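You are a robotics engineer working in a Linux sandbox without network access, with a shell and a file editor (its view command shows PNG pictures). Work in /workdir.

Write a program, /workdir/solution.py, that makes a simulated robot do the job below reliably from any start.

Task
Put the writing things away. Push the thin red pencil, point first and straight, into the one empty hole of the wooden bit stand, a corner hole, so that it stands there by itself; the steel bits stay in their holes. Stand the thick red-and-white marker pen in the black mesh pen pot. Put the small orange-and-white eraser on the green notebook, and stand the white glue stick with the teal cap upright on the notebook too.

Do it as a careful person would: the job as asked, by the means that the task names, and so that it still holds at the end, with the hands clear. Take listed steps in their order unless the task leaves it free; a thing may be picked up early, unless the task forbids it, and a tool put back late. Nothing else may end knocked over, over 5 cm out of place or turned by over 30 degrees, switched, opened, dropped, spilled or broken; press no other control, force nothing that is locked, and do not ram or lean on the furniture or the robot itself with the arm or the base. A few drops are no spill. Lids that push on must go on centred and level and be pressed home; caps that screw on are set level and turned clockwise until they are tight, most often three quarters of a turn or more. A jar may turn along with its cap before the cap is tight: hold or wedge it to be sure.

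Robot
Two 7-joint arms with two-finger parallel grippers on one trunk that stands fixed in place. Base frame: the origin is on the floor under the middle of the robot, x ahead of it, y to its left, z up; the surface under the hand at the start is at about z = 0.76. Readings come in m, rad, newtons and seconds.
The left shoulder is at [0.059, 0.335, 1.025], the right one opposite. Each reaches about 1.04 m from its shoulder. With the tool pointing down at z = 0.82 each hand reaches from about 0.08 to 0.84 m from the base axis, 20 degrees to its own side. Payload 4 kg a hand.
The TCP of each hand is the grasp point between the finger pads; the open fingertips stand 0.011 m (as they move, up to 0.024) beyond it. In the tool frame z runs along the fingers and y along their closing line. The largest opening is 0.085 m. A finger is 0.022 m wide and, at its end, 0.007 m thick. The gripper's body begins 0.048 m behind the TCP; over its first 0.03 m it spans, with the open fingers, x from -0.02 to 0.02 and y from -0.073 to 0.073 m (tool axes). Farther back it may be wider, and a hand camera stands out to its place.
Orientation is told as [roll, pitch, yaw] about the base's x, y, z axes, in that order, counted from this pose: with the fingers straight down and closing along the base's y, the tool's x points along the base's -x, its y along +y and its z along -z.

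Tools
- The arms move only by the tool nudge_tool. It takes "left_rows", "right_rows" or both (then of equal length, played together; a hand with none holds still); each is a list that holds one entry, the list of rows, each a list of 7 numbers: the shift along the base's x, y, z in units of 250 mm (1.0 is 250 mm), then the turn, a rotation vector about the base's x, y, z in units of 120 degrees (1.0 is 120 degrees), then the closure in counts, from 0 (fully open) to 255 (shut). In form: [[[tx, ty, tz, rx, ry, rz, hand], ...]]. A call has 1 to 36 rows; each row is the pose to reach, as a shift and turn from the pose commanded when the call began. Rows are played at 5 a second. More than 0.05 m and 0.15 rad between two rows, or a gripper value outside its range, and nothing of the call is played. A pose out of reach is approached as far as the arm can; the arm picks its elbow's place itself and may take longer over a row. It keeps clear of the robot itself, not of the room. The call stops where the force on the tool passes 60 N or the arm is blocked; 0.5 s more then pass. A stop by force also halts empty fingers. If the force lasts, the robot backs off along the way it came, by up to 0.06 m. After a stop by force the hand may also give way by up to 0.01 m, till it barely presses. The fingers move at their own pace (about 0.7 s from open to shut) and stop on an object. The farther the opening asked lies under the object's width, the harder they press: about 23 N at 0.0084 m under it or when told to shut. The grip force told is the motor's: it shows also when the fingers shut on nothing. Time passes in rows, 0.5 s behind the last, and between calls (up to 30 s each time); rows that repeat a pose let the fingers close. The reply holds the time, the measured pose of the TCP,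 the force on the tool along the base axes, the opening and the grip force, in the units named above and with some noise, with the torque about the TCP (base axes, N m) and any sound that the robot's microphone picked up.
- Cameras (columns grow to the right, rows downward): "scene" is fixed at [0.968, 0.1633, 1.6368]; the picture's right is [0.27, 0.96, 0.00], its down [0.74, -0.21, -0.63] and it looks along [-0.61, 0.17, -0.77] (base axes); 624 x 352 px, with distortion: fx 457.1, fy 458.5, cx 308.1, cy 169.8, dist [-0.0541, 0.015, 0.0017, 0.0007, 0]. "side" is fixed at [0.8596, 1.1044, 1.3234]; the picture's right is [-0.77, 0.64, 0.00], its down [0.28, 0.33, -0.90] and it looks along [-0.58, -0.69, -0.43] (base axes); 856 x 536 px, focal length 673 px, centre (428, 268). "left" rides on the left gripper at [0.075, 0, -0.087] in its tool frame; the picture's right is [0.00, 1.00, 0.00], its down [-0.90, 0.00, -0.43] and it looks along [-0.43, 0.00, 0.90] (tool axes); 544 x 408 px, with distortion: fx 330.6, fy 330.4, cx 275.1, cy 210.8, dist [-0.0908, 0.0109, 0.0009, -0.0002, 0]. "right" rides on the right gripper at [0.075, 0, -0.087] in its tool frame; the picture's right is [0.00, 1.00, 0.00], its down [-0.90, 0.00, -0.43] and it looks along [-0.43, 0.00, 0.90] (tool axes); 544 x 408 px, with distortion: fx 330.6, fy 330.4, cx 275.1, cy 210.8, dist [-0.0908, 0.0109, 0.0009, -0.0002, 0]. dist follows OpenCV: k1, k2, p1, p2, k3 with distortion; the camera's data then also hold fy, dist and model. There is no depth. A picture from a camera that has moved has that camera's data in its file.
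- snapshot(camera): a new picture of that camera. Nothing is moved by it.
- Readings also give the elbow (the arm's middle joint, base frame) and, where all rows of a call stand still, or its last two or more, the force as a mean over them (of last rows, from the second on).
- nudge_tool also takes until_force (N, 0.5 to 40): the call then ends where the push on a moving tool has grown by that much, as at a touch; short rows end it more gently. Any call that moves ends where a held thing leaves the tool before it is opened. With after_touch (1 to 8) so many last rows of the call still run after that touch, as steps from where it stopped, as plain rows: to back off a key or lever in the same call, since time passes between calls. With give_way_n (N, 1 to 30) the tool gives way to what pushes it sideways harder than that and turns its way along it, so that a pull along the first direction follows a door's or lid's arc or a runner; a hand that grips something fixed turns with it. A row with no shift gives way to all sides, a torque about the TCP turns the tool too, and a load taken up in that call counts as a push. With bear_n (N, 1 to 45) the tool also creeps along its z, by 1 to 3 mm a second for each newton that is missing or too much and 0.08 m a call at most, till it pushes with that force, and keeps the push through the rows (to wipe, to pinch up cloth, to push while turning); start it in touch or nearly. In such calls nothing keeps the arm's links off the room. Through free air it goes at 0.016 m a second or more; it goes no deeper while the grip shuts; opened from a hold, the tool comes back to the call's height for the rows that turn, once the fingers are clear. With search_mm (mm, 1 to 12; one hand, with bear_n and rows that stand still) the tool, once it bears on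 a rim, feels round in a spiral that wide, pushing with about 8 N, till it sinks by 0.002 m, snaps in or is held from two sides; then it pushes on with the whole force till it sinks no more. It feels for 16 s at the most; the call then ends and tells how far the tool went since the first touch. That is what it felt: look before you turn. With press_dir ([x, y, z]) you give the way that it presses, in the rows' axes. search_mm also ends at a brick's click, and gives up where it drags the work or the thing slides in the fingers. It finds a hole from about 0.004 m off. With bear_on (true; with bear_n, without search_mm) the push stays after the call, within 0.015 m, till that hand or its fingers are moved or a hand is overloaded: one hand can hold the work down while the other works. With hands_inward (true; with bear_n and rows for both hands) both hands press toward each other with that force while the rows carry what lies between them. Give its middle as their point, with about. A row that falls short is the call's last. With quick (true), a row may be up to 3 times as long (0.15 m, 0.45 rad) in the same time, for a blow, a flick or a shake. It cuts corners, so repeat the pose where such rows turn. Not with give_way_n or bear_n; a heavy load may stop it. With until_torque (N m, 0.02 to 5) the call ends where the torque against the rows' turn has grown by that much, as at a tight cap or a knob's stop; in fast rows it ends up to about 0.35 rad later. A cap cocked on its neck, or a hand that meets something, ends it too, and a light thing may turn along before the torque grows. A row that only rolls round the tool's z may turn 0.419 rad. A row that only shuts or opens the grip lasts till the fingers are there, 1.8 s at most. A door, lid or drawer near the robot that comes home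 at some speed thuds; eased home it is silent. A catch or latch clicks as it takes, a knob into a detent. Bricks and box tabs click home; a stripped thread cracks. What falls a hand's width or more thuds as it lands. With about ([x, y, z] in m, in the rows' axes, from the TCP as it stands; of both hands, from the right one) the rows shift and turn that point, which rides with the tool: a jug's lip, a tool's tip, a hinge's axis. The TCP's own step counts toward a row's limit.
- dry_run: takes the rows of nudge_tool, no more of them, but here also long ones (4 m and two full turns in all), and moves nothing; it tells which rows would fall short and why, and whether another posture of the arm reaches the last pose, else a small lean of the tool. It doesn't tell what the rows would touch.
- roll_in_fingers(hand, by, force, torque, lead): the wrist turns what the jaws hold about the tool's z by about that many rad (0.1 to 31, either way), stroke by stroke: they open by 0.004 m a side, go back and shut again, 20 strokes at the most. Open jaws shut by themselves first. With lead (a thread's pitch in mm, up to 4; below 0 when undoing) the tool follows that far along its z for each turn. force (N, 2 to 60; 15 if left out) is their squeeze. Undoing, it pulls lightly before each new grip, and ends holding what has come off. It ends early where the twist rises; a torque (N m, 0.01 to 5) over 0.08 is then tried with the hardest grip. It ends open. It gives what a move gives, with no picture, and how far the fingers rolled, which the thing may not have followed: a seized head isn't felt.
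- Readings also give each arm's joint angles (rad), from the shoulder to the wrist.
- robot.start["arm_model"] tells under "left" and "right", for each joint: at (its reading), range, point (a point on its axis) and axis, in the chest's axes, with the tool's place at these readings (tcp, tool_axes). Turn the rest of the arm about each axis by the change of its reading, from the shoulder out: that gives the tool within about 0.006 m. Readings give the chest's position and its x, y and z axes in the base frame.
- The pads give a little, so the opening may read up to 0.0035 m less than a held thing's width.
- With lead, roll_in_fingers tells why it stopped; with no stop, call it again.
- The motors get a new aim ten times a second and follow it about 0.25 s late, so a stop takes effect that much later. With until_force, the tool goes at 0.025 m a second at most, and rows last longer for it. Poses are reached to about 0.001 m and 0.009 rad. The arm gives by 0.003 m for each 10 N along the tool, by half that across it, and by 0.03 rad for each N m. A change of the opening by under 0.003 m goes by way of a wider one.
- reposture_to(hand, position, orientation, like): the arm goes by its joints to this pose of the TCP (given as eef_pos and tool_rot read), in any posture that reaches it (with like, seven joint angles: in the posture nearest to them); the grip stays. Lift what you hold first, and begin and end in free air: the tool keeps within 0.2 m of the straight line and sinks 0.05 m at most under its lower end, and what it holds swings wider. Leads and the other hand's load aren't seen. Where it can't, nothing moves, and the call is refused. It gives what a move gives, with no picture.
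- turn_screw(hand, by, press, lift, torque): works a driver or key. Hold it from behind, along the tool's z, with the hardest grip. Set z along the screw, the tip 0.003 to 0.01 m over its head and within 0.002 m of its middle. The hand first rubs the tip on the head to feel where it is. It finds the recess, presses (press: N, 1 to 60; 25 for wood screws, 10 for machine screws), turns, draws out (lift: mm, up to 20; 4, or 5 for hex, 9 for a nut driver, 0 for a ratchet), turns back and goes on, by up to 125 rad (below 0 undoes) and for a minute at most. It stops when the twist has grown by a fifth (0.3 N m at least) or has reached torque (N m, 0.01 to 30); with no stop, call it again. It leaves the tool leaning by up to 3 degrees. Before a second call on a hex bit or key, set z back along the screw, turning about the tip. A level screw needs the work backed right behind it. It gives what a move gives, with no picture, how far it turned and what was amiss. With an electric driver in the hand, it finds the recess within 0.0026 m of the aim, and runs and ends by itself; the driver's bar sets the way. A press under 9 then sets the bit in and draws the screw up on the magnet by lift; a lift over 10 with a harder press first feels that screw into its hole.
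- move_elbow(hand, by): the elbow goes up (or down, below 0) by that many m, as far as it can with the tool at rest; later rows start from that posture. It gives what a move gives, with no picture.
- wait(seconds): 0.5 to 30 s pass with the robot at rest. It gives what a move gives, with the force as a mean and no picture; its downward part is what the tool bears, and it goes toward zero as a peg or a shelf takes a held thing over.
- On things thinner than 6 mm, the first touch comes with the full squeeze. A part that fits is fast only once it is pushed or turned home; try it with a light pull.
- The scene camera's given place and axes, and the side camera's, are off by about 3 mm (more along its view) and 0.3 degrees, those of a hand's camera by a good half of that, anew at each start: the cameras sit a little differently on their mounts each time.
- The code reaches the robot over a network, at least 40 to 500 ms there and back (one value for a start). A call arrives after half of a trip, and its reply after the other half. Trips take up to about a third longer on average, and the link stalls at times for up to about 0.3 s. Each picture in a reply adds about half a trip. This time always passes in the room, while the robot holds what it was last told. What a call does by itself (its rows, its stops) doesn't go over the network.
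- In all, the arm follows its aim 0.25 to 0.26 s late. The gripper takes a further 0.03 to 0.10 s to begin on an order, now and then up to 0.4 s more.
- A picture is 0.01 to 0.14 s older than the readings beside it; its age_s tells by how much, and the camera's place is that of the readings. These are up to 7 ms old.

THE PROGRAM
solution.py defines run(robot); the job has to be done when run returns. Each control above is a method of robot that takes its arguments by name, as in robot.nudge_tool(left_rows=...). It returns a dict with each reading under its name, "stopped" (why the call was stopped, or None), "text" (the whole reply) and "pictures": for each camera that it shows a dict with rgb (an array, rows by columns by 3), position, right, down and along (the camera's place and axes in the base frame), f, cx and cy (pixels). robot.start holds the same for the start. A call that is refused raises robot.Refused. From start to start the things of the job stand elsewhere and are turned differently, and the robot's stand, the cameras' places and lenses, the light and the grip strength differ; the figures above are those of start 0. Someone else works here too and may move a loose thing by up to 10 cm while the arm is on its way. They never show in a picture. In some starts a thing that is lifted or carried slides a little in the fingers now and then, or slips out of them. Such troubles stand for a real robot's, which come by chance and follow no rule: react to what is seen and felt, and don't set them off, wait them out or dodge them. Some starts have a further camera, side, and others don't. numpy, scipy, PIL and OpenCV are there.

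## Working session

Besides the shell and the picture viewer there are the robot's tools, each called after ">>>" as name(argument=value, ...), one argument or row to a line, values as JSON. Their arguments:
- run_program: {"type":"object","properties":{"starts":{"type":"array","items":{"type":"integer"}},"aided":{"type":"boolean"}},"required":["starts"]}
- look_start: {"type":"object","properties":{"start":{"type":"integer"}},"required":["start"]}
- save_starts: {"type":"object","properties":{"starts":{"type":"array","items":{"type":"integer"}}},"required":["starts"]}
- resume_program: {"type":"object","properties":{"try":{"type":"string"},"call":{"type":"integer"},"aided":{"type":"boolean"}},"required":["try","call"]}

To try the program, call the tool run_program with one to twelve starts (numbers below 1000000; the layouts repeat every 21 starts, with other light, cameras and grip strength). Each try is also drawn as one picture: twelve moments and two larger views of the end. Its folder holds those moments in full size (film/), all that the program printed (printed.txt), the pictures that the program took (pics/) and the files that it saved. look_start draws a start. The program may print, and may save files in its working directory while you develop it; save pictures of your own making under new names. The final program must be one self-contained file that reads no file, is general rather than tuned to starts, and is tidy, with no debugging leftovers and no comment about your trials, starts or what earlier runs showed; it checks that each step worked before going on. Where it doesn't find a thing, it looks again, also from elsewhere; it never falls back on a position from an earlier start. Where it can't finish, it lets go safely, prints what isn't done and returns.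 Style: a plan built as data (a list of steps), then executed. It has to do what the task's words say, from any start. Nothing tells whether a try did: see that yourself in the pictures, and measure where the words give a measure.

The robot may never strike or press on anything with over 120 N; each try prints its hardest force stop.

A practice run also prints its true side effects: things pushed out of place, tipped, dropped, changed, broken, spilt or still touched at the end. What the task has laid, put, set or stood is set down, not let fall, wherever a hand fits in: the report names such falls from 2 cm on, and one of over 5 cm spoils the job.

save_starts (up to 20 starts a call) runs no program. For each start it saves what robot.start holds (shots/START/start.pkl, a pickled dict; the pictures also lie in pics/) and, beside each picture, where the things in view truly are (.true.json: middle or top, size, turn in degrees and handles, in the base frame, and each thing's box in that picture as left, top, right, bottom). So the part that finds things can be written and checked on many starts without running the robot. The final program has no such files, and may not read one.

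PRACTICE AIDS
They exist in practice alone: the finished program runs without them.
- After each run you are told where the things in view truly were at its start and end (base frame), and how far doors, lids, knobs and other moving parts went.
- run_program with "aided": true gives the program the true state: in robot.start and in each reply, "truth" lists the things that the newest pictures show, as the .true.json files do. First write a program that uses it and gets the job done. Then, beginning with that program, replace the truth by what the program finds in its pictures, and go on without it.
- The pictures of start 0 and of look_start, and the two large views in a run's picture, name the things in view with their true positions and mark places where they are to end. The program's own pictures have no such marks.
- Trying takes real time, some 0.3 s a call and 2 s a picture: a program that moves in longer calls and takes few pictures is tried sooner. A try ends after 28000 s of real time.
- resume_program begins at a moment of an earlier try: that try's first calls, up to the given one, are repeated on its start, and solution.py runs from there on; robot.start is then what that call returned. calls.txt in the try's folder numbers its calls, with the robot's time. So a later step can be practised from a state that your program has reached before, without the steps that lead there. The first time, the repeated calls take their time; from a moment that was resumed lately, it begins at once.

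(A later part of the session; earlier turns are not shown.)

```bash
cd /workdir && cat src/25_pot.py src/26_stand.py src/28_hand.py src/30_model.py
```

```text
def ring_strength(view, xs, ys, z, radius):
    """For each place of a grid, how clearly a level ring of this radius shows round it."""
    cell = xs[1] - xs[0]
    plane = np.stack([*np.meshgrid(xs, ys, indexing="ij"), np.full((len(xs), len(ys)), z)], -1)
    pixels = view.project(plane)
    shade = cv2.GaussianBlur(sample(cv2.GaussianBlur(view.shade, (0, 0), 0.7), pixels), (0, 0), 0.6)
    dull = 1 - np.max([view.colour[name] for name in ("red", "orange", "wood", "green", "teal")], axis=0)
    seen = cv2.erode(sample(view.open, pixels), np.ones((5, 5)))
    along_x, along_y = np.gradient(shade)
    weight = seen * sample(dull, pixels) / (along_x ** 2 + along_y ** 2 + 0.035 ** 2)
    offsets = np.arange(-int(radius / cell) - 4, int(radius / cell) + 5) * cell
    dx, dy = np.meshgrid(offsets, offsets, indexing="ij")
    ring = np.exp(-0.5 * ((np.hypot(dx, dy) - radius) / 0.0018) ** 2)
    ring, turn = ring / ring.sum(), 2 * np.arctan2(dy, dx)
    return (cv2.filter2D((along_x ** 2 - along_y ** 2) * weight, -1, ring * np.cos(turn), borderType=0)
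            + cv2.filter2D(2 * along_x * along_y * weight, -1, ring * np.sin(turn), borderType=0))


def find_pot(views, near=None, within=0.15, avoid=()):
    """The black pot hardly differs from the table; its rim and its foot show as rings."""
    height, cell = KINDS["pot"].size[0], 0.002
    if near is None:
        xs, ys = np.arange(0.15, 1.1, cell), np.arange(-0.9, 1.1, cell)
    else:
        xs, ys = (np.arange(c - within - 0.05, c + within + 0.05, cell) for c in near[:2])
    total = 0.0
    for view in views:
        rim = ring_strength(view, xs, ys, TABLE + height - 0.002, 0.0385)
        foot = ring_strength(view, xs, ys, TABLE + 0.003, 0.036)
        slack = np.ones((3, 3) if len(views) == 1 else (5, 5))
        strength = np.maximum(0.7 * rim + 0.3 * cv2.dilate(foot, np.ones((3, 3))), 0)
        total = total + cv2.GaussianBlur(cv2.dilate(strength, slack), (0, 0), 1.0)
    for place in avoid:
        total[np.hypot(xs[:, None] - place[0], ys - place[1]) < 0.04] = 0.0
    i, j = np.unravel_index(np.argmax(total), total.shape)
    return Thing("pot", np.array([xs[i], ys[j], TABLE + height / 2]), UP, float(total[i, j]))


def circle(radius, count=12):
    return radius * level(np.linspace(-np.pi, np.pi, count, endpoint=False))


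def disc(radius, step):
    """Points of a square grid within a circle."""
    points = step * grid(*[np.arange(-int(radius / step), int(radius / step) + 1)] * 2)
    return points[np.hypot(*points.T) <= radius]


def fit_holes(view, stand):
    """The stand placed more exactly by its pattern of holes; the score says how clear that is."""
    shade = cv2.GaussianBlur(view.shade, (0, 0), 1.0)
    inner = np.vstack([circle(0.0025, 6), [0.003 * UP, 0.006 * UP]])

    def score(params):
        along = level(params[:, 2])
        frames = np.stack([along, np.cross(UP, along), np.broadcast_to(UP, along.shape)], 1)
        centres = np.column_stack([params[:, :2], np.full(len(params), stand.centre[2])])
        holes = (centres[:, None] + HOLES @ frames)[:, :, None]
        around = view.project(holes + circle(0.009, 8))
        contrast = np.median(sample(shade, around), -1) - sample(shade, view.project(holes + inner)).mean(-1)
        seen = sample(view.open, around).min(-1)
        return (seen * np.tanh(contrast / 0.5) * sample(view.colour["wood"], around).mean(-1) + (1 - seen) * 0.2).mean(-1)

    shifts = grid(np.arange(-0.03, 0.031, 0.003), np.arange(-0.012, 0.013, 0.003), (-0.06, 0.0, 0.06))
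    guesses = np.column_stack([stand.point(shifts * [1, 1, 0])[:, :2], stand.yaw + shifts[:, 2]])
    params, clarity = climb(score, guesses[np.argmax(score(guesses))], [0.001, 0.001, 0.02], shrinks=3)
    return Thing("stand", np.append(params[:2], stand.centre[2]), level(params[2]), clarity)


def emptiness(view, holes):
    """For each hole, how brown it is inside: an empty one shows wood, the others steel."""
    pixels = view.project(holes[:, None] + np.vstack([circle(0.0012, 6) + z * UP for z in (0.0, 0.002, 0.004)]))
    red, blue = (sample(view.rgb[..., channel].astype(np.float32), pixels).sum(1) for channel in (0, 2))
    return (red - blue) / (red + blue + 1)


def centre_hole(view, hole):
    """The middle of the dark disc nearest to where the hole is thought to be, and its contrast."""
    offsets = np.arange(-0.0075, 0.0076, 0.0003)
    places = hole + grid(offsets, offsets, (0.0,))
    inside, outside = (sample(view.shade, view.project(places[:, None] + circle(radius, 24)))
                       for radius in (0.003, 0.005))
    contrast = np.tanh((outside - inside) / 0.5).mean(1)
    return places[np.argmax(contrast)], float(contrast.max())


def edge(positions, profile):
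    """Where a profile falls most steeply."""
    fall = profile[:-8] - profile[8:]
    return np.average(positions[4:-4], weights=np.maximum(fall - 0.4 * fall.max(), 1e-9))


def paint_ends(view, centre, axis):
    """Where the rear and the front end of the pencil's paint seem to be, measured from where the
    pencil is thought to be: two distances along it and two beside it (NaN where unseen)."""
    across = unit(np.cross(axis, view.eye - centre))
    image = view.rgb.astype(np.float32) @ np.float32([1, -2, 1])

    def redness(lengths, sides, toward=0.0):
        points = lengths[..., None] * axis + sides[..., None] * across + toward * np.cross(across, axis)
        return sample(image, view.project(centre + points))

    sides, stations = np.arange(-0.012, 0.0121, 0.0001), np.linspace(-0.04, 0.05, 10)
    middles = []
    for station in stations:
        profile = redness(station + np.linspace(-0.005, 0.005, 15)[:, None], sides).mean(0)
        middle = sides[np.argmax(np.convolve(profile, np.ones(75), "same"))]
        borders = [middle + outward * np.arange(0.0017, 0.006, 0.0001) for outward in (-1, 1)]
        middles.append(np.mean([edge(border, np.interp(border, sides, profile)) for border in borders]))
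    slope, offset = theilslopes(middles, stations, method="joint")[:2]

    def spine(lengths):
        band = offset + slope * lengths[:, None] + np.linspace(-0.0015, 0.0015, 7)
        return redness(lengths[:, None], band, 0.0036).mean(1)

    def end_of(inner, outer):
        outward = np.sign(outer - inner)
        lengths = np.arange(inner, outer, 0.0005 * outward)
        last = np.argmax(np.cumsum(ramp(spine(lengths), 12, 32) - 0.5))
        window = lengths[last] + outward * np.arange(-0.0045, 0.0026, 0.0001)
        return edge(window, spine(window)) if 4 < last < len(lengths) - 4 else np.nan

    front = end_of(0.02, 0.12)
    rear = np.nan if np.isnan(front) else end_of(front - 0.122, front - 0.152)
    return np.array([rear, front]), offset + slope * np.array([front - PAINT_LENGTH, front])


def find_standing(views, name, foot, play, lean, ways_up):
    """The best fit of a rod whose foot is within `play` of a place and whose slope is at most `lean`."""
    kind, fits = KINDS[name], []
    feet, slopes = disc(play, 0.014), disc(lean, 0.7 * kind.size[1] / kind.size[0])
    guesses = np.array([[*place, *slope] for place in feet for slope in slopes])
    for way_up in ways_up:
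        def poses(params):
            axes = unit(np.column_stack([params[:, 2:], np.ones(len(params))]))
            return foot + params[:, :2] @ np.eye(2, 3) + axes * kind.size[0] / 2, way_up * axes

        def score(params):
            allowed = (np.hypot(*params[:, :2].T) <= play) & (np.hypot(*params[:, 2:].T) <= lean)
            return allowed * np.prod([view.match(kind, *poses(params)) for view in views], 0) ** (1 / len(views))

        steps = kind.size[1] * np.array([0.22, 0.22, 2.0, 2.0])
        params, quality = climb(score, guesses[np.argmax(score(guesses))], steps, shrinks=3)
        fits.append(Thing(name, *(value[0] for value in poses(params[None])), quality))
    return max(fits, key=lambda fit: fit.score)


def find_in_pot(view, place):
    return find_standing([view], "marker", np.append(place[:2], TABLE + POT_FLOOR), 0.036, 0.7, (1, -1))


def find_in_hole(views, floor):
    return find_standing(views, "pencil", floor, 0.007, 0.55, (-1,))

# ---------------------------------------------------------------- the hand

MAX_OPENING = 0.085
PAD_HALF_WIDTH = 0.011
CAMERA = np.array([0.075, 0.0, -0.087])
CLEAR_SIGHT = np.array([-0.2, 0.0, 0.98])


def tool_frame(yaw, tilt):
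    """Tool axes (columns) with a level closing line. The camera's side faces `yaw`; with
    `tilt` above 0 the fingers point that way too and the camera is on top."""
    yaw, tilt = np.broadcast_arrays(yaw, tilt)
    ahead, tilt = level(yaw), tilt[..., None]
    x, z = np.cos(tilt) * ahead + np.sin(tilt) * UP, np.sin(tilt) * ahead - np.cos(tilt) * UP
    return np.stack([x, np.cross(z, x), z], -1)


def fingertip(opening):
    """How far the fingertips stand beyond the TCP."""
    return float(np.interp(opening, [0.0, 0.018, 0.031, 0.045, 0.065, 0.085],
                           [0.0243, 0.0242, 0.0234, 0.0218, 0.0177, 0.011]))


def finger_corners(opening):
    """Corner sets, in the tool frame, of the parts of the fingers that the hand's camera sees."""
    tip, gap = fingertip(opening), opening / 2
    pad = grid((-0.012, 0.012), (gap - 0.001, gap + 0.009), (tip + 0.001, tip - 0.04))
    joint = grid((-0.014, 0.014), (gap, gap + 0.018), (tip - 0.028, tip - 0.06))
    link = np.vstack([grid((-0.015, 0.015), (gap + 0.012, gap + 0.026), (tip - 0.038,)),
                      grid((-0.02, 0.02), (0.004, 0.075), (-0.055,))])
    return [part * [1, side, 1] for part in (pad, joint, link) for side in (-1, 1)]


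def hand_balls(opening):
    """Balls (x, y, z, radius) in the tool frame that enclose the hand up to the wrist."""
    tip, gap = fingertip(opening), opening / 2
    finger = np.array([[0, gap + 0.001, tip - 0.010, 0.010], [0, gap + 0.003, tip - 0.028, 0.012],
                       [0, gap + 0.015, tip - 0.050, 0.016], [0, gap / 2 + 0.034, -0.060, 0.020]])
    body = [[0, 0, -0.088, 0.040], [0, 0, -0.130, 0.045], [0, 0, -0.170, 0.055], [0, 0, -0.220, 0.050],
            [0, 0, -0.265, 0.050], [0, 0, -0.310, 0.060], [0.083, 0, -0.100, 0.028], [-0.048, 0, -0.110, 0.030]]
    return np.vstack([finger, finger * [1, -1, 1, 1], body])


def pose_of(position, yaw, tilt):
    """Poses are rows of five numbers: the TCP's place, yaw and tilt."""
    position, yaw, tilt = np.asarray(position, float), np.asarray(yaw, float), np.asarray(tilt, float)
    return np.stack(np.broadcast_arrays(*np.moveaxis(position, -1, 0), yaw, tilt), -1)


def axes_of(poses):
    return tool_frame(poses[..., 3], poses[..., 4])


def pose_with(local, at, yaw, tilt):
    """The pose(s) that bring a point of the tool frame to the place `at`."""
    return pose_of(at - tool_frame(yaw, tilt) @ np.asarray(local, float), yaw, tilt)


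def moved(poses, up=0.0, back=0.0, aside=0.0, across=0.0):
    """Poses raised, drawn back along the fingers, or shifted level toward the camera's side
    or along the closing line."""
    shift = up * UP + axes_of(poses) @ [0.0, across, -back] + aside * level(poses[..., 3])
    return pose_of(poses[..., :3] + shift, poses[..., 3], poses[..., 4])


def looking_at(point, yaw, tilt, distance):
    """The pose(s) from which the hand's camera sees a point clear of the fingers."""
    return pose_with(CAMERA + distance * CLEAR_SIGHT, point, yaw, tilt)


@dataclass
class Load:
    """What a hand holds, in the tool frame. `down` is to point down when it is put away."""
    name: str
    centre: np.ndarray
    axis: np.ndarray
    down: np.ndarray
    width: float

    @property
    def endwise(self):
        return abs(self.down @ self.axis) > 0.7

    @property
    def foot(self):
        return self.centre + self.down * KINDS[self.name].size[0 if self.endwise else 2] / 2

    @property
    def tilt(self):
        """The tool's tilt at which it is the right way up."""
        return float(np.arctan2(-self.down[0], self.down[2]))

    def at(self, pose):
        """The thing, as it is with the hand in this pose."""
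        return Thing(self.name, pose[:3] + axes_of(pose) @ self.centre, axes_of(pose) @ self.axis)

    def balls(self):
        length, width, _ = KINDS[self.name].size
        spine = self.centre + np.linspace(-1, 1, 5)[:, None] * self.axis * (length - width) / 2
        return np.column_stack([spine, np.full(5, width / 2)])

    def corners(self):
        balls = self.balls()
        return (balls[[0, -1], None, :3] + grid(*[(-1, 1)] * 3) * (balls[0, 3] + 0.001)).reshape(-1, 3)


# ---------------------------------------------------------------- choosing poses and routes

UPPER_ARM, FOREARM, WRIST_TO_TCP = 0.4208, 0.3143, 0.3095
JOINT_SIGNS = {"left": np.array([-1, 1, 1, 1, 1, 1, 1]), "right": np.array([1, 1, -1, 1, -1, 1, -1])}
# Lowest and highest angles: shoulder swing (outward), elbow, forearm roll, wrist, tool roll.
EASY = np.array([[-0.8, 0.6, -1.8, 0.5, -2.4], [1.8, 2.2, 1.8, 1.7, 2.4]])
UTMOST = np.array([[-1.5, 0.2, -2.8, 0.12, -3.4], [2.4, 2.5, 2.8, 1.98, 3.4]])
RULED_OUT = 100.0           # costs are counted in seconds; this much means "not this way"
SPEED, TURN_SPEED = 0.22, 0.66
CRUISE = TABLE + 0.11       # on the way, hand and load stay above this ...
BERTH = 0.03                # ... and this far from every known thing
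YAWS = np.linspace(-np.pi, np.pi, 24, endpoint=False)


def posture(shoulder, poses):
    """Joint angles, elbow and wrist of the arm with its elbow up."""
    axes = axes_of(poses)
    wrist = poses[..., :3] - WRIST_TO_TCP * axes[..., 2]
    way = wrist - shoulder
    reach = np.linalg.norm(way, axis=-1)
    cosine = (reach ** 2 - UPPER_ARM ** 2 - FOREARM ** 2) / (2 * UPPER_ARM * FOREARM)
    bend = np.arccos(np.clip(cosine, -1, 1)) - np.maximum(cosine - 1, 0)
    swing = np.arctan2(way[..., 1], way[..., 0])
    lean = np.arccos(way[..., 2] / reach) - np.arctan2(FOREARM * np.sin(bend), UPPER_ARM + FOREARM * np.cos(bend))
    forearm = tool_frame(swing, np.pi - lean - bend) * [-1, -1, 1]
    hand = np.swapaxes(forearm, -1, -2) @ axes * [-1, -1, 1]
    angles = [swing, lean, np.zeros_like(lean), bend, np.arctan2(hand[..., 1, 2], hand[..., 0, 2]),
              np.arccos(np.clip(hand[..., 2, 2], -1, 1)), np.arctan2(hand[..., 2, 1], -hand[..., 2, 0])]
    return np.stack(angles, -1), wrist - FOREARM * forearm[..., 2], wrist


def strain(shoulder, angles):
    """The cost of postures near the ends of the joints' ranges."""
    angles = angles[..., [0, 3, 4, 5, 6]] * [np.sign(shoulder[1]), 1, 1, 1, 1]
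    excess = np.maximum(((angles[..., None, :] - EASY) / (UTMOST - EASY)).max(-2), 0)
    return (5 * excess ** 2 + RULED_OUT * ramp(excess, 1.0, 1.1)).sum(-1)


def placed(shoulder, poses, balls):
    """Middles and radii of the tool's balls and of the forearm's at these poses."""
    _, elbow, wrist = posture(shoulder, poses)
    middles = poses[..., None, :3] + balls[:, :3] @ np.swapaxes(axes_of(poses), -1, -2)
    forearm = wrist[..., None, :] + np.array([[0.25], [0.5], [0.75]]) * (elbow - wrist)[..., None, :]
    return np.concatenate([middles, forearm], -2), np.append(balls[:, 3], [0.055] * 3)


def posts_of(thing):
    """Upright cylinders (x, y, radius, top) that enclose a thing."""
    length, width, _ = thing.kind.size
    if thing.upright:
        return [[*thing.centre[:2], thing.kind.sway + (width + length * thing.slope) / 2, thing.top]]
    if thing.name == "notebook":
        return [[*thing.point([x, y, 0])[:2], 0.038, thing.top] for x, y in grid((-0.072, 0, 0.072), (-0.043, 0.043))]
    along = np.linspace(-1, 1, int(length / 0.03) + 1) * (length - width) / 2
    top = thing.top + (BIT_HEIGHT if thing.name == "stand" else 0.0)
    return [[*(thing.centre + x * thing.axis)[:2], 0.55 * width, top] for x in along]


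def gaps(middles, radii, posts):
    """Each ball's distance from the nearest post."""
    beside = np.hypot(middles[..., :1] - posts[:, 0], middles[..., 1:2] - posts[:, 1]) - posts[:, 2]
    above = middles[..., 2:] - posts[:, 3]
    outside = np.hypot(np.maximum(beside, 0), np.maximum(above, 0))
    return (outside + np.minimum(np.maximum(beside, above), 0)).min(-1) - radii


def pose_cost(shoulder, poses, balls, posts):
    """The cost of poses that strain the arm or bring it close to things."""
    gap = gaps(*placed(shoulder, poses, balls), posts).min(-1)
    return (strain(shoulder, posture(shoulder, poses)[0])
            + 10 * ramp(gap, BERTH, 0.0) ** 2 + RULED_OUT * ramp(gap, 0.002, -0.004))


def duration(steps):
    """How long the arm takes for these changes of pose."""
    return np.maximum(np.linalg.norm(steps[..., :3], axis=-1) / SPEED,
                      np.linalg.norm(steps[..., 3:], axis=-1) / TURN_SPEED)


def nearest_turn(poses, start):
    """The same poses with their yaw counted the short way round from `start`."""
    return pose_of(poses[..., :3], start[..., 3] + wrap(poses[..., 3] - start[..., 3]), poses[..., 4])


def wound(shoulder, poses, start, roll=None):
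    """The same poses with their yaw counted the way round that the last joint, now at `roll`,
    can go from `start`."""
    before, after = posture(shoulder, start)[0], posture(shoulder, poses)[0]
    roll = before[6] if roll is None else roll + wrap(before[6] - roll)
    nearest = roll + wrap(after[..., 6] - roll)
    turn = after[..., 0] - before[0] + roll - np.where(np.abs(nearest) < 3.25, nearest, after[..., 6])
    return nearest_turn(poses, pose_of(poses[..., :3], start[3] + turn, 0.0))


def route_cost(shoulder, roll, routes, balls, posts):
    """The cost of routes of equally many corners; `roll` is the last joint's present angle."""
    steps = np.diff(routes, axis=1)
    share = np.linspace(0, 1, 12, endpoint=False)[:, None]
    poses = (routes[:, :-1, None] + share * steps[:, :, None]).reshape(len(routes), -1, 5)
    poses = np.concatenate([poses, routes[:, -1:]], 1)
    angles = np.unwrap(posture(shoulder, poses)[0], axis=1)
    angles[..., 6] += 2 * np.pi * np.round((roll - angles[:, :1, 6]) / (2 * np.pi))
    strains = strain(shoulder, angles)
    middles, radii = placed(shoulder, poses, balls)
    gap, height = gaps(middles, radii, posts), middles[..., 2] - radii
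    least_gap, least_height = BERTH, CRUISE
    for end in (slice(0, 1), slice(-1, None)):
        away = middles - middles[:, end]
        least_gap = np.minimum(least_gap, gap[:, end] - 0.002 + 0.25 * np.linalg.norm(away, axis=-1))
        least_height = np.minimum(least_height, height[:, end] - 0.004 + 0.7 * np.linalg.norm(away[..., :2], axis=-1))
    closeness = np.maximum(least_gap - gap, 0).max((1, 2)) + 0.4 * np.maximum(least_height - height, 0).max((1, 2))
    length = duration(steps).sum(1) + 2 * np.linalg.norm(steps[..., :3], axis=-1).sum(1)
    return length + np.maximum(strains.max(1) - strains[:, 0], strains[:, -1]) + RULED_OUT * closeness / 0.015


def best_route(start, goal, cost):
    """Bends the straight way at two corners for as long as that lowers its cost."""
    rng = np.random.default_rng(0)
    route = np.linspace(start, goal, 4)
    raised = np.array([[start, moved(start, up=up), moved(goal, up=max(start[2] + up - goal[2], 0)), goal]
                       for up in (0.03, 0.06, 0.1, 0.15, 0.2, 0.26)])
    trials = np.concatenate([route[None], raised])
    for spread in (1.0, 1.0, 0.7, 0.7, 0.5, 0.5, 0.3, 0.3, 0.2):
        costs = cost(trials)
        route = trials[np.argmin(costs)]
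        trials = np.repeat(route[None], 40, 0)
        changes = rng.normal(size=(36, 2, 5)) * (rng.random((36, 2, 5)) < 0.3)
        trials[4:, 1:3] += changes * spread * [0.05, 0.05, 0.07, 0.6, 0.4]
        trials[1:4] += np.array([0.15, 0.4, 1.0])[:, None, None] * (np.linspace(start, goal, 4) - route)
    return route, float(costs.min())
```

```bash
cd /workdir && cat src/40_arm.py src/50_desk.py
```

```text
# ---------------------------------------------------------------- moving

ROW_TIME = 0.2
ROW_UNITS = np.repeat([0.25, np.radians(120)], 3)
TOOL_AT_REST = np.diag([-1.0, 1.0, -1.0])   # the tool's axes at roll, pitch and yaw 0
SHUT = 0.0
TOUCH = 3.0                                 # newtons


def spread_along(corners, shares):
    """Poses at these shares of the time that a route takes."""
    times = np.append(0, np.cumsum(duration(np.diff(corners, axis=0)) + 1e-6))
    return np.column_stack([np.interp(shares * times[-1], times, values) for values in corners.T])


class Arm:
    """One arm with its hand and camera."""

    def __init__(self, robot, hand):
        self.robot, self.hand, self.reading = robot, hand, robot.start
        chest = np.array(robot.start["chest position"])
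        base = np.array(robot.start["arm_model"][hand]["point"][0])
        self.shoulder = chest + [base[0], base[1], 0.0] @ np.array(robot.start["chest axes"])
        self.opening = MAX_OPENING
        self.load = None

    def read(self, name):
        return np.array(self.reading[f"{self.hand}_{name}"], float)

    @property
    def position(self):
        return self.read("eef_pos")

    @property
    def axes(self):
        return Rotation.from_euler("xyz", self.read("tool_rot")).as_matrix() @ TOOL_AT_REST

    @property
    def pose(self):
        axes = self.axes
        return pose_of(self.position, np.arctan2(axes[0, 1], -axes[1, 1]), np.arctan2(axes[2, 0], -axes[2, 2]))

    @property
    def roll(self):
        return JOINT_SIGNS[self.hand][6] * self.read("joint angles")[6]

    def in_room(self, local):
        return self.position + np.asarray(local) @ self.axes.T

    def in_tool(self, point):
        return (point - self.position) @ self.axes

    def is_at(self, pose, distance, angle):
        miss = nearest_turn(pose, self.pose) - self.pose
        return np.linalg.norm(miss[:3]) < distance and np.linalg.norm(miss[3:]) < angle

    def balls(self):
        if self.load is None:
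            return hand_balls(self.opening)
        return np.vstack([hand_balls(self.load.width), self.load.balls()])

    def view(self, picture=None):
        """What the hand's camera sees past the fingers and their load."""
        picture = picture or self.robot.snapshot(camera=self.hand)["pictures"][self.hand]
        covered = finger_corners(float(self.read("width"))) + ([self.load.corners()] if self.load else [])
        return View(picture, [self.in_room(corners) for corners in covered])

    def changes(self, poses):
        """The shifts and turns that lead through these poses; the turns may grow past half a circle."""
        turns = Rotation.from_matrix(axes_of(poses) @ self.axes.T).as_rotvec()
        for before, turn in zip(turns, turns[1:]):
            if np.linalg.norm(turn - before) > np.pi:
                turn -= 2 * np.pi * unit(turn)
        return np.hstack([poses[:, :3] - self.position, turns])

    def rows(self, changes):
        closure = min(round((MAX_OPENING - self.opening) * 3000), 255)
        return {f"{self.hand}_rows": [[[*row, closure] for row in (changes / ROW_UNITS).tolist()]]}

    def call(self, control, **arguments):
        """Makes a move, checks that the load is still there and tells whether the move was stopped."""
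        try:
            self.reading = control(**arguments)
        except self.robot.Refused as refusal:
            raise Stalled(f"a move was refused: {refusal}") from None
        if self.load and self.read("width") < 0.55 * self.load.width:
            name, self.load = self.load.name, None
            raise Slipped(f"the {name} slipped out of the fingers")
        return bool(self.reading["stopped"])

    def nudge(self, changes, **options):
        return self.call(self.robot.nudge_tool, **self.rows(changes), **options)

    def corners(self, poses):
        corners = np.array([self.pose, *poses])
        corners[:, 3] = np.unwrap(corners[:, 3])
        return corners

    def follow(self, *poses):
        """Goes through these poses in straight lines, starting and ending gently."""
        corners = self.corners(poses)
        count = int(np.ceil(duration(np.diff(corners, axis=0)).sum() / ROW_TIME - 1.4))
        pace = np.array([0.5] + [1.0] * max(count, 0) + [0.65, 0.3, 0.08])
        way = spread_along(corners, np.cumsum(pace) / pace.sum())
        turned = np.linalg.norm(np.diff(way[:, 3:], axis=0), axis=1).sum()
        for part in np.array_split(way, max(len(way) // 36, int(turned / 2.8)) + 1):
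            if self.nudge(self.changes(part)):
                raise Stalled(f"the {self.hand} arm was stopped on its way")
        if not self.is_at(corners[-1], 0.008, 0.05):
            raise Stalled(f"the {self.hand} arm fell short of its goal")

    def lower(self, pose, step):
        """Goes down to a pose in small steps, first lining up with it, and tells whether it met something."""
        drop = self.position[2] - pose[2]
        count = int(np.clip(np.ceil(drop / step), 1, 35))
        way = np.array([moved(pose, up=drop * share) for share in np.linspace(1, 0, count + 1)])
        return self.nudge(self.changes(way), until_force=TOUCH)

    def edge(self, shift, turn=(0.0, 0.0, 0.0), about=None):
        """Makes a small shift, and a small turn (a rotation vector) about a point."""
        options = {} if about is None else {"about": (about - self.position).tolist()}
        self.nudge(np.outer([0.3, 0.6, 0.85, 1.0, 1.0], [*shift, *turn]), **options)

    def shift(self, *shifts):
        """Goes slowly through these small shifts from where it is."""
        corners = np.vstack([np.zeros(3), *shifts])
        way = np.vstack([*(np.linspace(a, b, 4)[1:] for a, b in zip(corners, corners[1:])), corners[-1]])
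        self.nudge(np.hstack([way, np.zeros_like(way)]))

    def set_fingers(self, opening):
        self.opening = opening
        self.nudge(np.zeros((1, 6)))

    def reaches(self, *poses):
        """Asks the robot whether the arm can go through these poses from where it is."""
        way = spread_along(self.corners(poses), np.linspace(0, 1, 37)[1:])
        try:
            return "fall short" not in self.robot.dry_run(**self.rows(self.changes(way)))["text"]
        except self.robot.Refused:
            return False

    def travel(self, goal, posts, then=()):
        """Goes round the posts to a pose from which the poses `then` can be reached.
        Tells whether there was such a way."""
        start, balls, roll = self.pose, self.balls(), self.roll
        route, cost = best_route(start, wound(self.shoulder, goal, start, roll),
                                 lambda routes: route_cost(self.shoulder, roll, routes, balls, posts))
        way = spread_along(route, np.linspace(0, 1, 61)[1:])
        if cost > RULED_OUT or not self.reaches(*way, *then):
            return False
        self.follow(*way)
        return True

    @property
    def twisted(self):
        """Whether the elbow has strayed far from the posture for which the routes are planned."""
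        return abs(self.read("joint angles")[2]) > 1.0

    def raise_elbow(self):
        """Goes by the joints into the planned posture, ending at the present pose in free air."""
        with suppress(self.robot.Refused):
            self.reading = self.robot.reposture_to(
                hand=self.hand, position=self.position.tolist(), orientation=self.read("tool_rot").tolist(),
                like=(JOINT_SIGNS[self.hand] * posture(self.shoulder, self.pose)[0]).tolist())

    def unwind(self):
        """Rises to where the upper arm can stand upright, and raises the elbow there."""
        ahead = unit((self.position - self.shoulder) * [1, 1, 0])
        easy = pose_of(self.shoulder + 0.36 * ahead + 0.13 * UP, self.pose[3], 0.0)
        with suppress(Stalled):
            self.follow(moved(self.pose, up=0.6 * max(easy[2] - self.position[2], 0.0)), easy)
        if self.position[2] > easy[2] - 0.08:
            self.raise_elbow()


# ---------------------------------------------------------------- knowing where things are

SURE = {"pot": 0.45, **{name: 0.76 for name in KINDS if name != "pot"}}    # scores that settle a close look
CHANGE_OF_HAND = 8.0
LOOKING_TILTS = np.array([-0.2, 0.0, 0.2, 0.45, 0.7, 0.9])
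VANTAGES = ((0.45, 0.3), (0.45, 0.75), (0.8, 0.45), (0.8, 0.0), (0.45, -0.1), (0.5, -0.5))


class Desk:
    """The robot's two arms and all that it knows about the things on the table."""

    def __init__(self, robot):
        self.robot = robot
        self.arms = {hand: Arm(robot, hand) for hand in HANDS}
        self.arm = None         # the one at work
        self.things = {}
        self.sure = set()       # seen well by a hand's camera
        self.put_away = set()
        self.first_seen = {}
        self.last_seen = {}
        self.mistaken = {name: [] for name in KINDS}
        self.hole = None        # the empty one, in the stand's own frame
        self.failed = []        # (hand, pose) that could not be reached or did not work
        self.taken_with = None  # the grip in which the load was picked up from where it lay
        self.pencil_floor = None    # where the pencil's point was left in the hole
        self.watch = None       # follows the pencil while it is held
        pictures = robot.start["pictures"]
        self.fixed_cameras = [camera for camera in pictures if camera not in HANDS]
        for hand, arm in self.arms.items():
            self.notice(arm.view(pictures[hand]), KINDS)
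        self.survey([self.arms[camera].view(picture) if camera in HANDS else View(picture)
                     for camera, picture in pictures.items()], [name for name in KINDS if name not in self.sure])

    def posts(self, *without):
        """All that is to be kept clear of, the robot's own columns included."""
        columns = [[*arm.shoulder[:2], 0.06, arm.shoulder[2] + 0.06] for arm in self.arms.values()]
        return np.array([[0.0, 0.0, 0.05, 2.0], *columns,
                         *(post for name, thing in self.things.items() if name not in without
                           for post in posts_of(thing))])

    def sight(self, view, name, near=None):
        """The best fit of a thing that is still about, standing or lying, on the table or the notebook."""
        avoid = self.mistaken[name] if near is None else ()
        if name == "pot":
            return find_pot([view], near, avoid=avoid)
        fits = [find(view, name, TABLE, upright, near, avoid=avoid) for upright in ((1, 0) if name == "glue" else (0,))]
        if name == "pencil" and self.pencil_floor is not None:
            fits.append(find_in_hole([view], self.pencil_floor))
        fit = max(filter(None, fits), key=lambda fit: fit.score + 0.12 * fit.upright, default=None)
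        notebook = self.things.get("notebook")
        on_table = fit and fit.foot < TABLE + 0.001 and name not in ("notebook", "stand")
        if on_table and notebook and notebook.inset(fit.centre) > 0:
            return find(view, name, notebook.top, int(fit.upright), fit.centre, 0.06)
        return fit

    def believe(self, thing):
        old = self.things.get(thing.name)
        if thing.name in ("stand", "notebook") and old and thing.axis @ old.axis < 0:
            thing = replace(thing, axis=-thing.axis)
        self.things[thing.name] = thing
        self.first_seen.setdefault(thing.name, thing)
        self.last_seen[thing.name] = thing.centre

    def forget(self, name):
        self.things.pop(name, None)
        self.sure.discard(name)
        self.put_away.discard(name)
        if name == "stand":
            self.hole = None

    def notice(self, view, names):
        """Takes in those of these things that a hand's camera shows whole and beyond doubt."""
        for name in names:
            known = self.things.get(name)
            settled = name == "stand" and self.hole is not None
            if settled or known and (in_hole(known) or view.shows(outline_of(known)) < 0.9):
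                continue
            fit = self.sight(view, name, known and known.centre)
            if fit and fit.score > SURE[name] + (0.0 if known else 0.08) and view.shows(outline_of(fit)) > 0.9:
                self.believe(fit)
                self.sure.add(name)

    def survey(self, views, names):
        """Takes for each thing the place that most of these pictures agree on."""
        for name in names:
            if name == "pot":
                pot = find_pot(views, avoid=self.mistaken[name])
                fits = [pot] if pot.score > 0.25 * len(views) ** 0.7 else []
            else:
                fits = [fit for fit in (self.sight(view, name) for view in views) if fit and fit.score > FOUND + 0.05]
            if fits:
                self.believe(max(fits, key=lambda fit: fit.score + sum(
                    other.score - FOUND for other in fits if apart(fit.centre, other.centre) < 0.04)))

    def fixed_views(self):
        return [View(self.robot.snapshot(camera=camera)["pictures"][camera]) for camera in self.fixed_cameras]

    def search(self, name):
        """Yields sets of pictures that may show a thing: first with no move, then from where it last
        was, then from all over the table."""
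        if self.arm:
            yield [self.arm.view()]
        yield self.fixed_views()
        if name in self.last_seen:
            self.look_at(self.last_seen[name], 0.42)
            yield [self.arm.view()]
        for place in VANTAGES:
            self.look_at(np.array([*place, TABLE]), 0.42)
            yield [self.arm.view()]

    def locate(self, name, sure=False):
        """A thing's place. If it isn't known, it is looked for."""
        pictures = self.search(name)
        while True:
            if name in self.things and sure and name not in self.sure:
                self.look_at(self.things[name].centre, 0.3)
                if not self.look_again(name):
                    self.mistaken[name].append(self.last_seen[name])
            if name in self.things:
                return self.things[name]
            views = next(pictures, None)
            if views is None:
                self.mistaken[name].clear()
                raise Setback(f"the {name} is nowhere to be seen")
            self.survey(views, [name])

    def look_again(self, name, others=True):
        """Looks for a thing near its known place with the working hand; forgets it if it isn't there."""
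        view, known = self.arm.view(), self.things[name]
        fit = self.sight(view, name, known.centre)
        hidden = 1 - view.shows(outline_of(fit)) if fit else 1.0
        needed = SURE[name] * (1 - (1.0 if name == "pot" else 0.25) * hidden) if hidden < 0.6 else np.inf
        if fit and hidden < 0.8 and apart(fit.centre, known.centre) < 0.012:
            needed = min(needed, (0.25 if name in self.sure else 0.33) if name == "pot" else FOUND + 0.03)
        if not fit or fit.score < needed:
            self.failed.append((self.arm.hand, self.arm.pose))
            self.forget(name)
            return None
        self.believe(fit)
        self.sure.add(name)
        if others:
            self.notice(view, [other for other in self.things if other != name and other not in self.put_away])
        return view

    def effort(self, hand, poses):
        """The cost of getting a hand to these poses, and of trying again what has failed."""
        arm = self.arms[hand]
        cost = duration(wound(arm.shoulder, poses, arm.pose, arm.roll) - arm.pose)
        if self.arm and hand != self.arm.hand:
            cost = cost + CHANGE_OF_HAND
        for failed_hand, pose in self.failed:
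            if failed_hand == hand:
                cost = cost + 15 * ramp(duration(nearest_turn(poses, pose) - pose), 0.9, 0.0)
        return cost

    def use(self, hand):
        """Sets one arm to work, after parking the other."""
        for arm in () if self.arm else self.arms.values():
            if arm.twisted:
                arm.raise_elbow()
        if self.arm is not self.arms[hand]:
            self.park(self.arms[HANDS[1 - HANDS.index(hand)]])
            self.arm = self.arms[hand]
        return self.arm

    def pose_costs(self, arm, poses):
        return pose_cost(arm.shoulder, poses, arm.balls(), self.posts())

    def park(self, arm):
        place = arm.shoulder + [0.17, 0.45 * np.sign(arm.shoulder[1]), 0.03]
        if np.linalg.norm(arm.position - place) > 0.02:
            poses = pose_of(place, YAWS, 0.0)
            self.go(arm, poses, self.pose_costs(arm, poses))

    def go(self, arm, poses, costs=0.0, then=lambda choice: ()):
        """Takes an arm to the cheapest of these poses that it can reach; `then` gives the poses
        that it must be able to go on to from there."""
        poses = np.atleast_2d(poses)
        unwound = False
        for attempt in range(5):
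            choice = np.argmin(costs + self.effort(arm.hand, poses))
            if arm.travel(poses[choice], self.posts(), then(choice)):
                return
            if not unwound and (arm.twisted or attempt == 2):
                arm.unwind()
                unwound = True
            else:
                self.failed.append((arm.hand, poses[choice]))
        raise Stalled(f"the {arm.hand} arm finds no way there")

    def look_at(self, point, distance, tilts=LOOKING_TILTS, yaws=YAWS):
        """Brings a hand's camera to the most convenient of these views of a point, looking past its load."""
        poses, hands = looking_at(point, *grid(yaws, tilts).T, distance), HANDS
        if self.arm and self.arm.load:
            poses, hands = moved(poses, across=0.3 * distance), [self.arm.hand]
        costs = {hand: self.pose_costs(self.arms[hand], poses) + 2 * np.abs(poses[:, 4] - 0.1) for hand in hands}
        hand = min(hands, key=lambda hand: np.min(costs[hand] + self.effort(hand, poses)))
        self.go(self.use(hand), poses, costs[hand])
```

```bash
cd /workdir && cat src/60_take.py src/80_plan.py
```

```text
# ---------------------------------------------------------------- picking up

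PLAYS = ((0.026, 0.0), (0.014, 4.0))    # how much wider than a thing the fingers open, and the dislike of that
RELEASE = 0.02                          # the same when they let go
THIN = 0.01                             # thinner things are pinched with the fingertips on the table
REAR_IN_SIGHT = 0.041                   # how far behind the pinch the camera sees a held pencil


@dataclass
class Grip:
    pose: np.ndarray
    load: Load
    dislike: float
    opening: float = MAX_OPENING
    hand: str = ""


def grip_on(thing, pose, down, width, dislike):
    axes = axes_of(pose)
    return Grip(pose, Load(thing.name, (thing.centre - pose[:3]) @ axes, thing.axis @ axes, down @ axes, width), dislike)


def low_pinch(point, support, yaw, tilt, width):
    """The pose in which the pads pinch over `point` with their lowest corner just above the support."""
    tip = fingertip(width)
    pose = pose_with([-PAD_HALF_WIDTH * min(tilt / 0.7, 1.0), 0.0, tip], point, yaw, tilt)
    pose[2] = support + 0.001 + tip * np.cos(tilt) + PAD_HALF_WIDTH * np.sin(tilt)
    return pose


def grips_on(thing, step):
    """All the ways to take a thing. A rod that lies is taken with the fingers slanting toward
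    the end that is to go down; slanting as much the other way then stands it up."""
    length, width, _ = thing.kind.size
    if in_hole(thing):
        pinch = thing.centre + (length / 2 - step.holds[0][0]) * thing.axis
        poses = [pose_with([-0.003, 0, 0.013], pinch, yaw, slant - np.arctan2(-thing.axis[2], level(yaw) @ thing.axis))
                 for yaw in thing.yaw + YAWS for slant in (0.61, 0.785, 0.96)]
        return [grip_on(thing, pose, thing.axis, width, 0.0) for pose in poses if abs(thing.axis @ axes_of(pose)[:, 1]) < 0.06]
    if thing.upright:
        pinch = thing.centre + (step.holds[0][0] - length / 2) * UP
        return [grip_on(thing, pose_with([0, 0, 0.008], pinch, yaw, tilt), -UP, width, 3 * tilt)
                for yaw, tilt in grid(YAWS, (0.0, 0.35, 0.7, 0.95))]
    if not step.ends:
        return [grip_on(thing, low_pinch(thing.point([shift, 0, 0]), thing.foot, thing.yaw + turn, tilt, span),
                        -UP, span, 3 * tilt + 60 * span + 50 * abs(shift))
                for turn, span in zip(np.pi / 2 * np.arange(4), (width, length) * 2) if span < MAX_OPENING
                for shift in ((0.0, -0.22 * length, 0.22 * length) if thing.kind.round else (0.0,))
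                for tilt in (0.0, 0.3, 0.6, 0.85)]
    grips = []
    for end, (reach, tilt, dislike) in itertools.product(step.ends, step.holds):
        down = end * thing.axis
        pinch = thing.centre + (length / 2 - reach) * down
        pose = low_pinch(pinch, thing.foot, np.arctan2(down[1], down[0]), tilt, width)
        grips.append(grip_on(thing, pose, down, width, dislike))
    return grips


def puts_for(desk, step, hand, load):
    """All the poses in which a hand could put its load away, and their costs."""
    spots = step.spots(desk, step)
    yaws = np.tile(YAWS + desk.things[step.target].yaw, len(spots))
    feet, dislike = np.repeat(spots[:, :3], len(YAWS), 0), np.repeat(spots[:, 3], len(YAWS))
    poses = pose_with(load.foot, feet, yaws, load.tilt)
    shoulder, posts = desk.arms[hand].shoulder, desk.posts(step.thing, step.target)
    balls = np.vstack([hand_balls(min(load.width + RELEASE, MAX_OPENING)), load.balls()])
    costs = np.max([pose_cost(shoulder, stage, balls, posts)
                    for stage in (poses, moved(poses, up=step.over), moved(poses, *step.hover), moved(poses, back=0.08))], axis=0)
    if step.target == "stand":
        costs += 5 * ramp(level(yaws) @ outward(desk), -0.2, -0.7) + 8 * np.sin(2 * (yaws - desk.things["stand"].yaw)) ** 2
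    return poses, costs + dislike


def best_grip(desk, step, thing):
    """The hand and grip that make taking a thing and putting it away easiest, and their cost."""
    grips = [replace(grip, opening=min(grip.load.width + play, MAX_OPENING), dislike=grip.dislike + dislike)
             for grip in grips_on(thing, step) for play, dislike in PLAYS]
    poses = np.array([grip.pose for grip in grips])
    posts = desk.posts(thing.name, *(["notebook"] if thing.foot > TABLE + 0.005 else []))
    choices = []
    for hand in [desk.taken_with.hand] if in_hole(thing) else HANDS:
        arm, puts = desk.arms[hand], {}
        for grip, effort in zip(grips, desk.effort(hand, poses)):
            stages = np.array([grip.pose, moved(grip.pose, up=0.06)])
            cost = grip.dislike + pose_cost(arm.shoulder, stages, hand_balls(grip.opening), posts).max()
            if step.target:
                key = (round(grip.load.tilt, 2), round(grip.load.foot[2], 3), grip.load.width)
                if key not in puts:
                    put_poses, put_costs = puts_for(desk, step, hand, grip.load)
                    best = np.argsort(put_costs)[:80]
                    puts[key] = put_poses[best], put_costs[best]
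                put_poses, put_costs = puts[key]
                cost += np.min(put_costs + duration(wound(arm.shoulder, put_poses, grip.pose) - grip.pose))
            choices.append((cost + min(effort, RULED_OUT / 2), replace(grip, hand=hand), cost))
    return min(choices, key=lambda choice: choice[0])[1:]


def gauge_lean(desk):
    """Fits the pencil in the hole to two pictures from different sides."""
    views, yaws = [], YAWS
    for _ in range(2):
        desk.look_at(desk.pencil_floor + 0.08 * UP, 0.3, (-0.75, -0.55, 0.9), yaws)
        views.append(desk.arm.view())
        yaws = desk.arm.pose[3] + np.array([-1.5, -1.2, -0.9, 0.9, 1.2, 1.5])
    fit = find_in_hole(views, desk.pencil_floor)
    if fit.score < FOUND:
        desk.forget("pencil")
        raise Setback("the pencil isn't in the hole")
    desk.believe(fit)
    desk.sure.add("pencil")
    return fit


def line_up(desk, step):
    """Brings open fingers right before a thing, following it if it is moved, and gives the grip."""
    settled = False
    for _ in range(10):
        thing = desk.locate(step.thing)
        if in_hole(thing) and thing.name not in desk.sure:
            thing = gauge_lean(desk)
        grip, cost = best_grip(desk, step, thing)
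        if cost > RULED_OUT and step.thing in desk.sure:
            raise Awkward(f"no grip on the {step.thing} serves")
        arm = desk.use(grip.hand)
        arm.opening = grip.opening
        ready = moved(grip.pose, back=0.07) if in_hole(thing) else moved(grip.pose, up=thing.top + 0.037 - grip.pose[2])
        if settled and arm.is_at(ready, 0.008, 0.1):
            return grip
        try:
            if settled or in_hole(thing):
                desk.go(arm, ready, then=lambda choice: [grip.pose])
            else:
                views = looking_at(thing.centre, grip.pose[3], LOOKING_TILTS, 0.25 + thing.height / 2)
                desk.go(arm, views, desk.pose_costs(arm, views) + 2 * np.abs(LOOKING_TILTS - grip.pose[4]),
                        then=lambda choice: [ready, grip.pose] if cost < RULED_OUT else [])
        except Stalled:
            desk.failed.append((arm.hand, grip.pose))
            raise
        if in_hole(thing):
            return grip
        seen = desk.look_again(step.thing, others=not settled)
        settled = bool(seen) and apart(thing.centre, desk.things[step.thing].centre) < (0.015 if settled else 0.05)
    raise Setback(f"the {step.thing} doesn't stay where it was seen")


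class PencilWatch:
    """Follows how the pencil slides and swings between the pads, by comparing the ends of its
    paint with a picture taken while it still lay level on the table."""

    def __init__(self, arm):
        self.arm, self.first, self.swing = arm, arm.load, 0.0
        rear, self.front = self.measure(arm.view())[0]
        self.ends = np.array([rear if abs(self.front - rear - PAINT_LENGTH) < 0.009 else np.nan, self.front])

    def measure(self, view):
        return paint_ends(view, self.arm.in_room(self.first.centre), self.arm.axes @ self.first.axis)

    def update(self, view):
        """A swing changes the paint's seeming length. With the rear end out of sight, a small
        move of the front end is taken for a swing and a large one for a slide."""
        centre, axis = self.first.centre, self.first.axis
        ends, beside = self.measure(view)
        rear, front = ends
        if np.isnan(front):
            return
        across = unit(np.cross(axis, CAMERA - centre))
        toward = np.cross(across, axis)
        pinch = ([-PAD_HALF_WIDTH, 0.0, fingertip(self.first.width)] - centre) @ axis
        levers = (ends - (CAMERA - centre) @ axis) * (ends - pinch) / ((CAMERA - centre) @ toward)
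        swing = np.diff(ends - self.ends)[0] / np.diff(levers)[0]
        if rear > pinch - REAR_IN_SIGHT and abs(swing) < 0.2:
            self.swing = swing
        elif abs(front - self.front) < 0.0045:
            self.swing += (front - self.front) / levers[1]
        self.front = front
        reach = front - levers[1] * self.swing - pinch
        paint_end = centre + (pinch + reach) * axis + reach * self.swing * toward + beside[1] * across
        axis = unit(axis + self.swing * toward + np.diff(beside)[0] / PAINT_LENGTH * across)
        self.arm.load = replace(self.first, centre=paint_end - PAINT_END * axis, axis=axis, down=axis)


def take(desk, step):
    """Picks a thing up and lifts it a little."""
    grip = line_up(desk, step)
    arm, thing = desk.arm, desk.things[step.thing]
    desk.failed.append((arm.hand, grip.pose))
    if in_hole(thing):
        arm.follow(grip.pose)
    elif grip.load.width < THIN:
        arm.lower(moved(grip.pose, up=-0.006), step=0.003)
    else:
        arm.lower(moved(grip.pose, up=0.001), step=0.005)
    if arm.position[2] > grip.pose[2] + 0.004:
        raise Setback(f"the fingers met something on their way down to the {step.thing}")
    arm.set_fingers(SHUT)
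    width = float(arm.read("width"))
    desk.forget(step.thing)
    if not 0.45 * min(thing.kind.size) < width < grip.load.width + 0.005:
        arm.set_fingers(grip.opening)
        raise Setback(f"the fingers missed the {step.thing}")
    desk.failed.pop()
    to_tool = arm.axes.T @ tool_frame(arm.pose[3], grip.pose[4])
    arm.load = Load(thing.name, arm.in_tool(thing.centre) * [1, 0, 1],
                    to_tool @ grip.load.axis, to_tool @ grip.load.down, width)
    if thing.name == "pencil" and arm.load.endwise:
        desk.watch = PencilWatch(arm)
    if in_hole(thing):
        pull_out(desk)
        return take(desk, step)
    desk.taken_with = replace(grip, pose=arm.pose)
    arm.follow(moved(arm.pose, up=0.04))


def fetch(desk, step):
    """Gets a step's thing into a hand, held so that it can be put away."""
    load = desk.arm and desk.arm.load
    if load and load.name == step.thing and load.endwise == bool(step.ends):
        return
    if load:
        put_back(desk)
    prepare(desk, step)
    with suppress(Setback):
        desk.locate("pot", sure=True)
    try:
        take(desk, step)
    except Awkward:
        take(desk, replace(step, target=None, ends=()))
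        lay_anew(desk, step)
        take(desk, step)


# ---------------------------------------------------------------- the plan

@dataclass(frozen=True)
class Step:
    words: str
    thing: str
    target: str
    spots: object           # gives the places (x, y, z, dislike) for the thing's foot
    put: object
    check: object           # gives the thing if a picture shows it put away
    over: float             # the height from which the thing is lowered
    hover: tuple            # up, back, aside and across from the end pose: there the target is looked at again
    ends: tuple = ()        # the ends (along its x) that may go down; none if it is laid flat
    holds: tuple = ()       # ways to grip it: distance from that end, the fingers' slant, dislike


PLAN = [
    Step("push the pencil into the empty hole of the bit stand", "pencil", "stand",
         hole_spots, push_in, pencil_stands, over=0.037, hover=(0.037, 0.0, 0.05, 0.018), ends=(1,),
         holds=((0.12, 0.785, 0), (0.138, 0.785, 3), (0.12, 0.61, 6), (0.09, 0.785, 25), (0.09, 0.61, 30))),
    Step("stand the marker in the pen pot", "marker", "pot",
         pot_spots, stand_in_pot, marker_stands, over=0.12, hover=(0.0, 0.19, 0.0, 0.07), ends=(-1, 1),
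         holds=((0.118, 0.785, 0), (0.118, 0.61, 3), (0.116, 0.45, 7))),
    Step("put the eraser on the notebook", "eraser", "notebook",
         notebook_spots, set_down, on_notebook("eraser", False), over=0.03, hover=(0.03, 0.19)),
    Step("stand the glue stick on the notebook", "glue", "notebook",
         notebook_spots, set_down, on_notebook("glue", True), over=0.03, hover=(0.03, 0.17), ends=(-1,),
         holds=((0.066, 0.785, 0), (0.075, 0.61, 5))),
]
TRIES = 6       # at each step ...
ROUNDS = 3      # ... in each round through what is left of the plan


def prepare(desk, step):
    """Makes sure that a step's target is known."""
    desk.locate(step.target, sure=step.target == "pot")
    if step.target == "stand" and desk.hole is None:
        find_empty_hole(desk)


def confirm(desk, step, views):
    """Tells whether these pictures, or else a close look from the side, show a step's result."""
    if step.thing not in desk.things:
        return False
    fit = next(filter(None, (step.check(desk, view) for view in views)), None)
    if not fit:
        with suppress(Setback):
            desk.look_at(desk.things[step.thing].centre, 0.33, tilts=(-0.75, -0.55))
            fit = step.check(desk, desk.arm.view())
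    if fit:
        desk.believe(fit)
        desk.put_away.add(step.thing)
    else:
        desk.forget(step.thing)
    return bool(fit)


def recover(desk, step, setback, give_up):
    """Gets the hand clear after a setback; to give up, it also sets its load down."""
    arm = desk.arm
    try:
        if isinstance(setback, Slipped):
            desk.last_seen[step.thing] = np.append(arm.position[:2], TABLE)
            arm.set_fingers(0.03)
        if arm and arm.position[2] < TABLE + 0.25:
            arm.follow(moved(arm.pose, up=0.07))
        if arm and arm.load and give_up:
            put_back(desk)
    except Setback as second:
        print(f"  and {second}")


def carry_out(desk, step):
    desk.failed.clear()
    for attempt in range(TRIES):
        try:
            fetch(desk, step)
            step.put(desk, step)
            if confirm(desk, step, [desk.arm.view()]):
                return
            print(f"  the {step.thing} isn't where it belongs")
        except Setback as setback:
            print(f"  {setback}")
            recover(desk, step, setback, give_up=attempt % 2 == 1)


def withdraw(desk):
    """Sets down whatever is still held, if need be right under the hand, and draws the hand clear."""
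    arm = desk.arm
    with suppress(Setback):
        if arm.load:
            put_back(desk)
    with suppress(Setback):
        if arm.load:
            arm.lower(moved(arm.pose, up=TABLE - arm.position[2]), step=0.005)
            let_go(desk, back=0.0)
    with suppress(Setback):
        desk.park(arm)


def still_to_do(desk):
    """Looks at the whole job once more and gives the steps whose result isn't there."""
    withdraw(desk)
    views = desk.fixed_views()
    return [step for step in PLAN if step.thing not in desk.put_away or not confirm(desk, step, views)]


def run(robot):
    desk, steps = Desk(robot), PLAN
    for _ in range(ROUNDS):
        for step in steps:
            carry_out(desk, step)
        steps = still_to_do(desk)
        if not steps:
            break
    withdraw(desk)
    for step in steps:
        print(f"NOT DONE: {step.words}")
```

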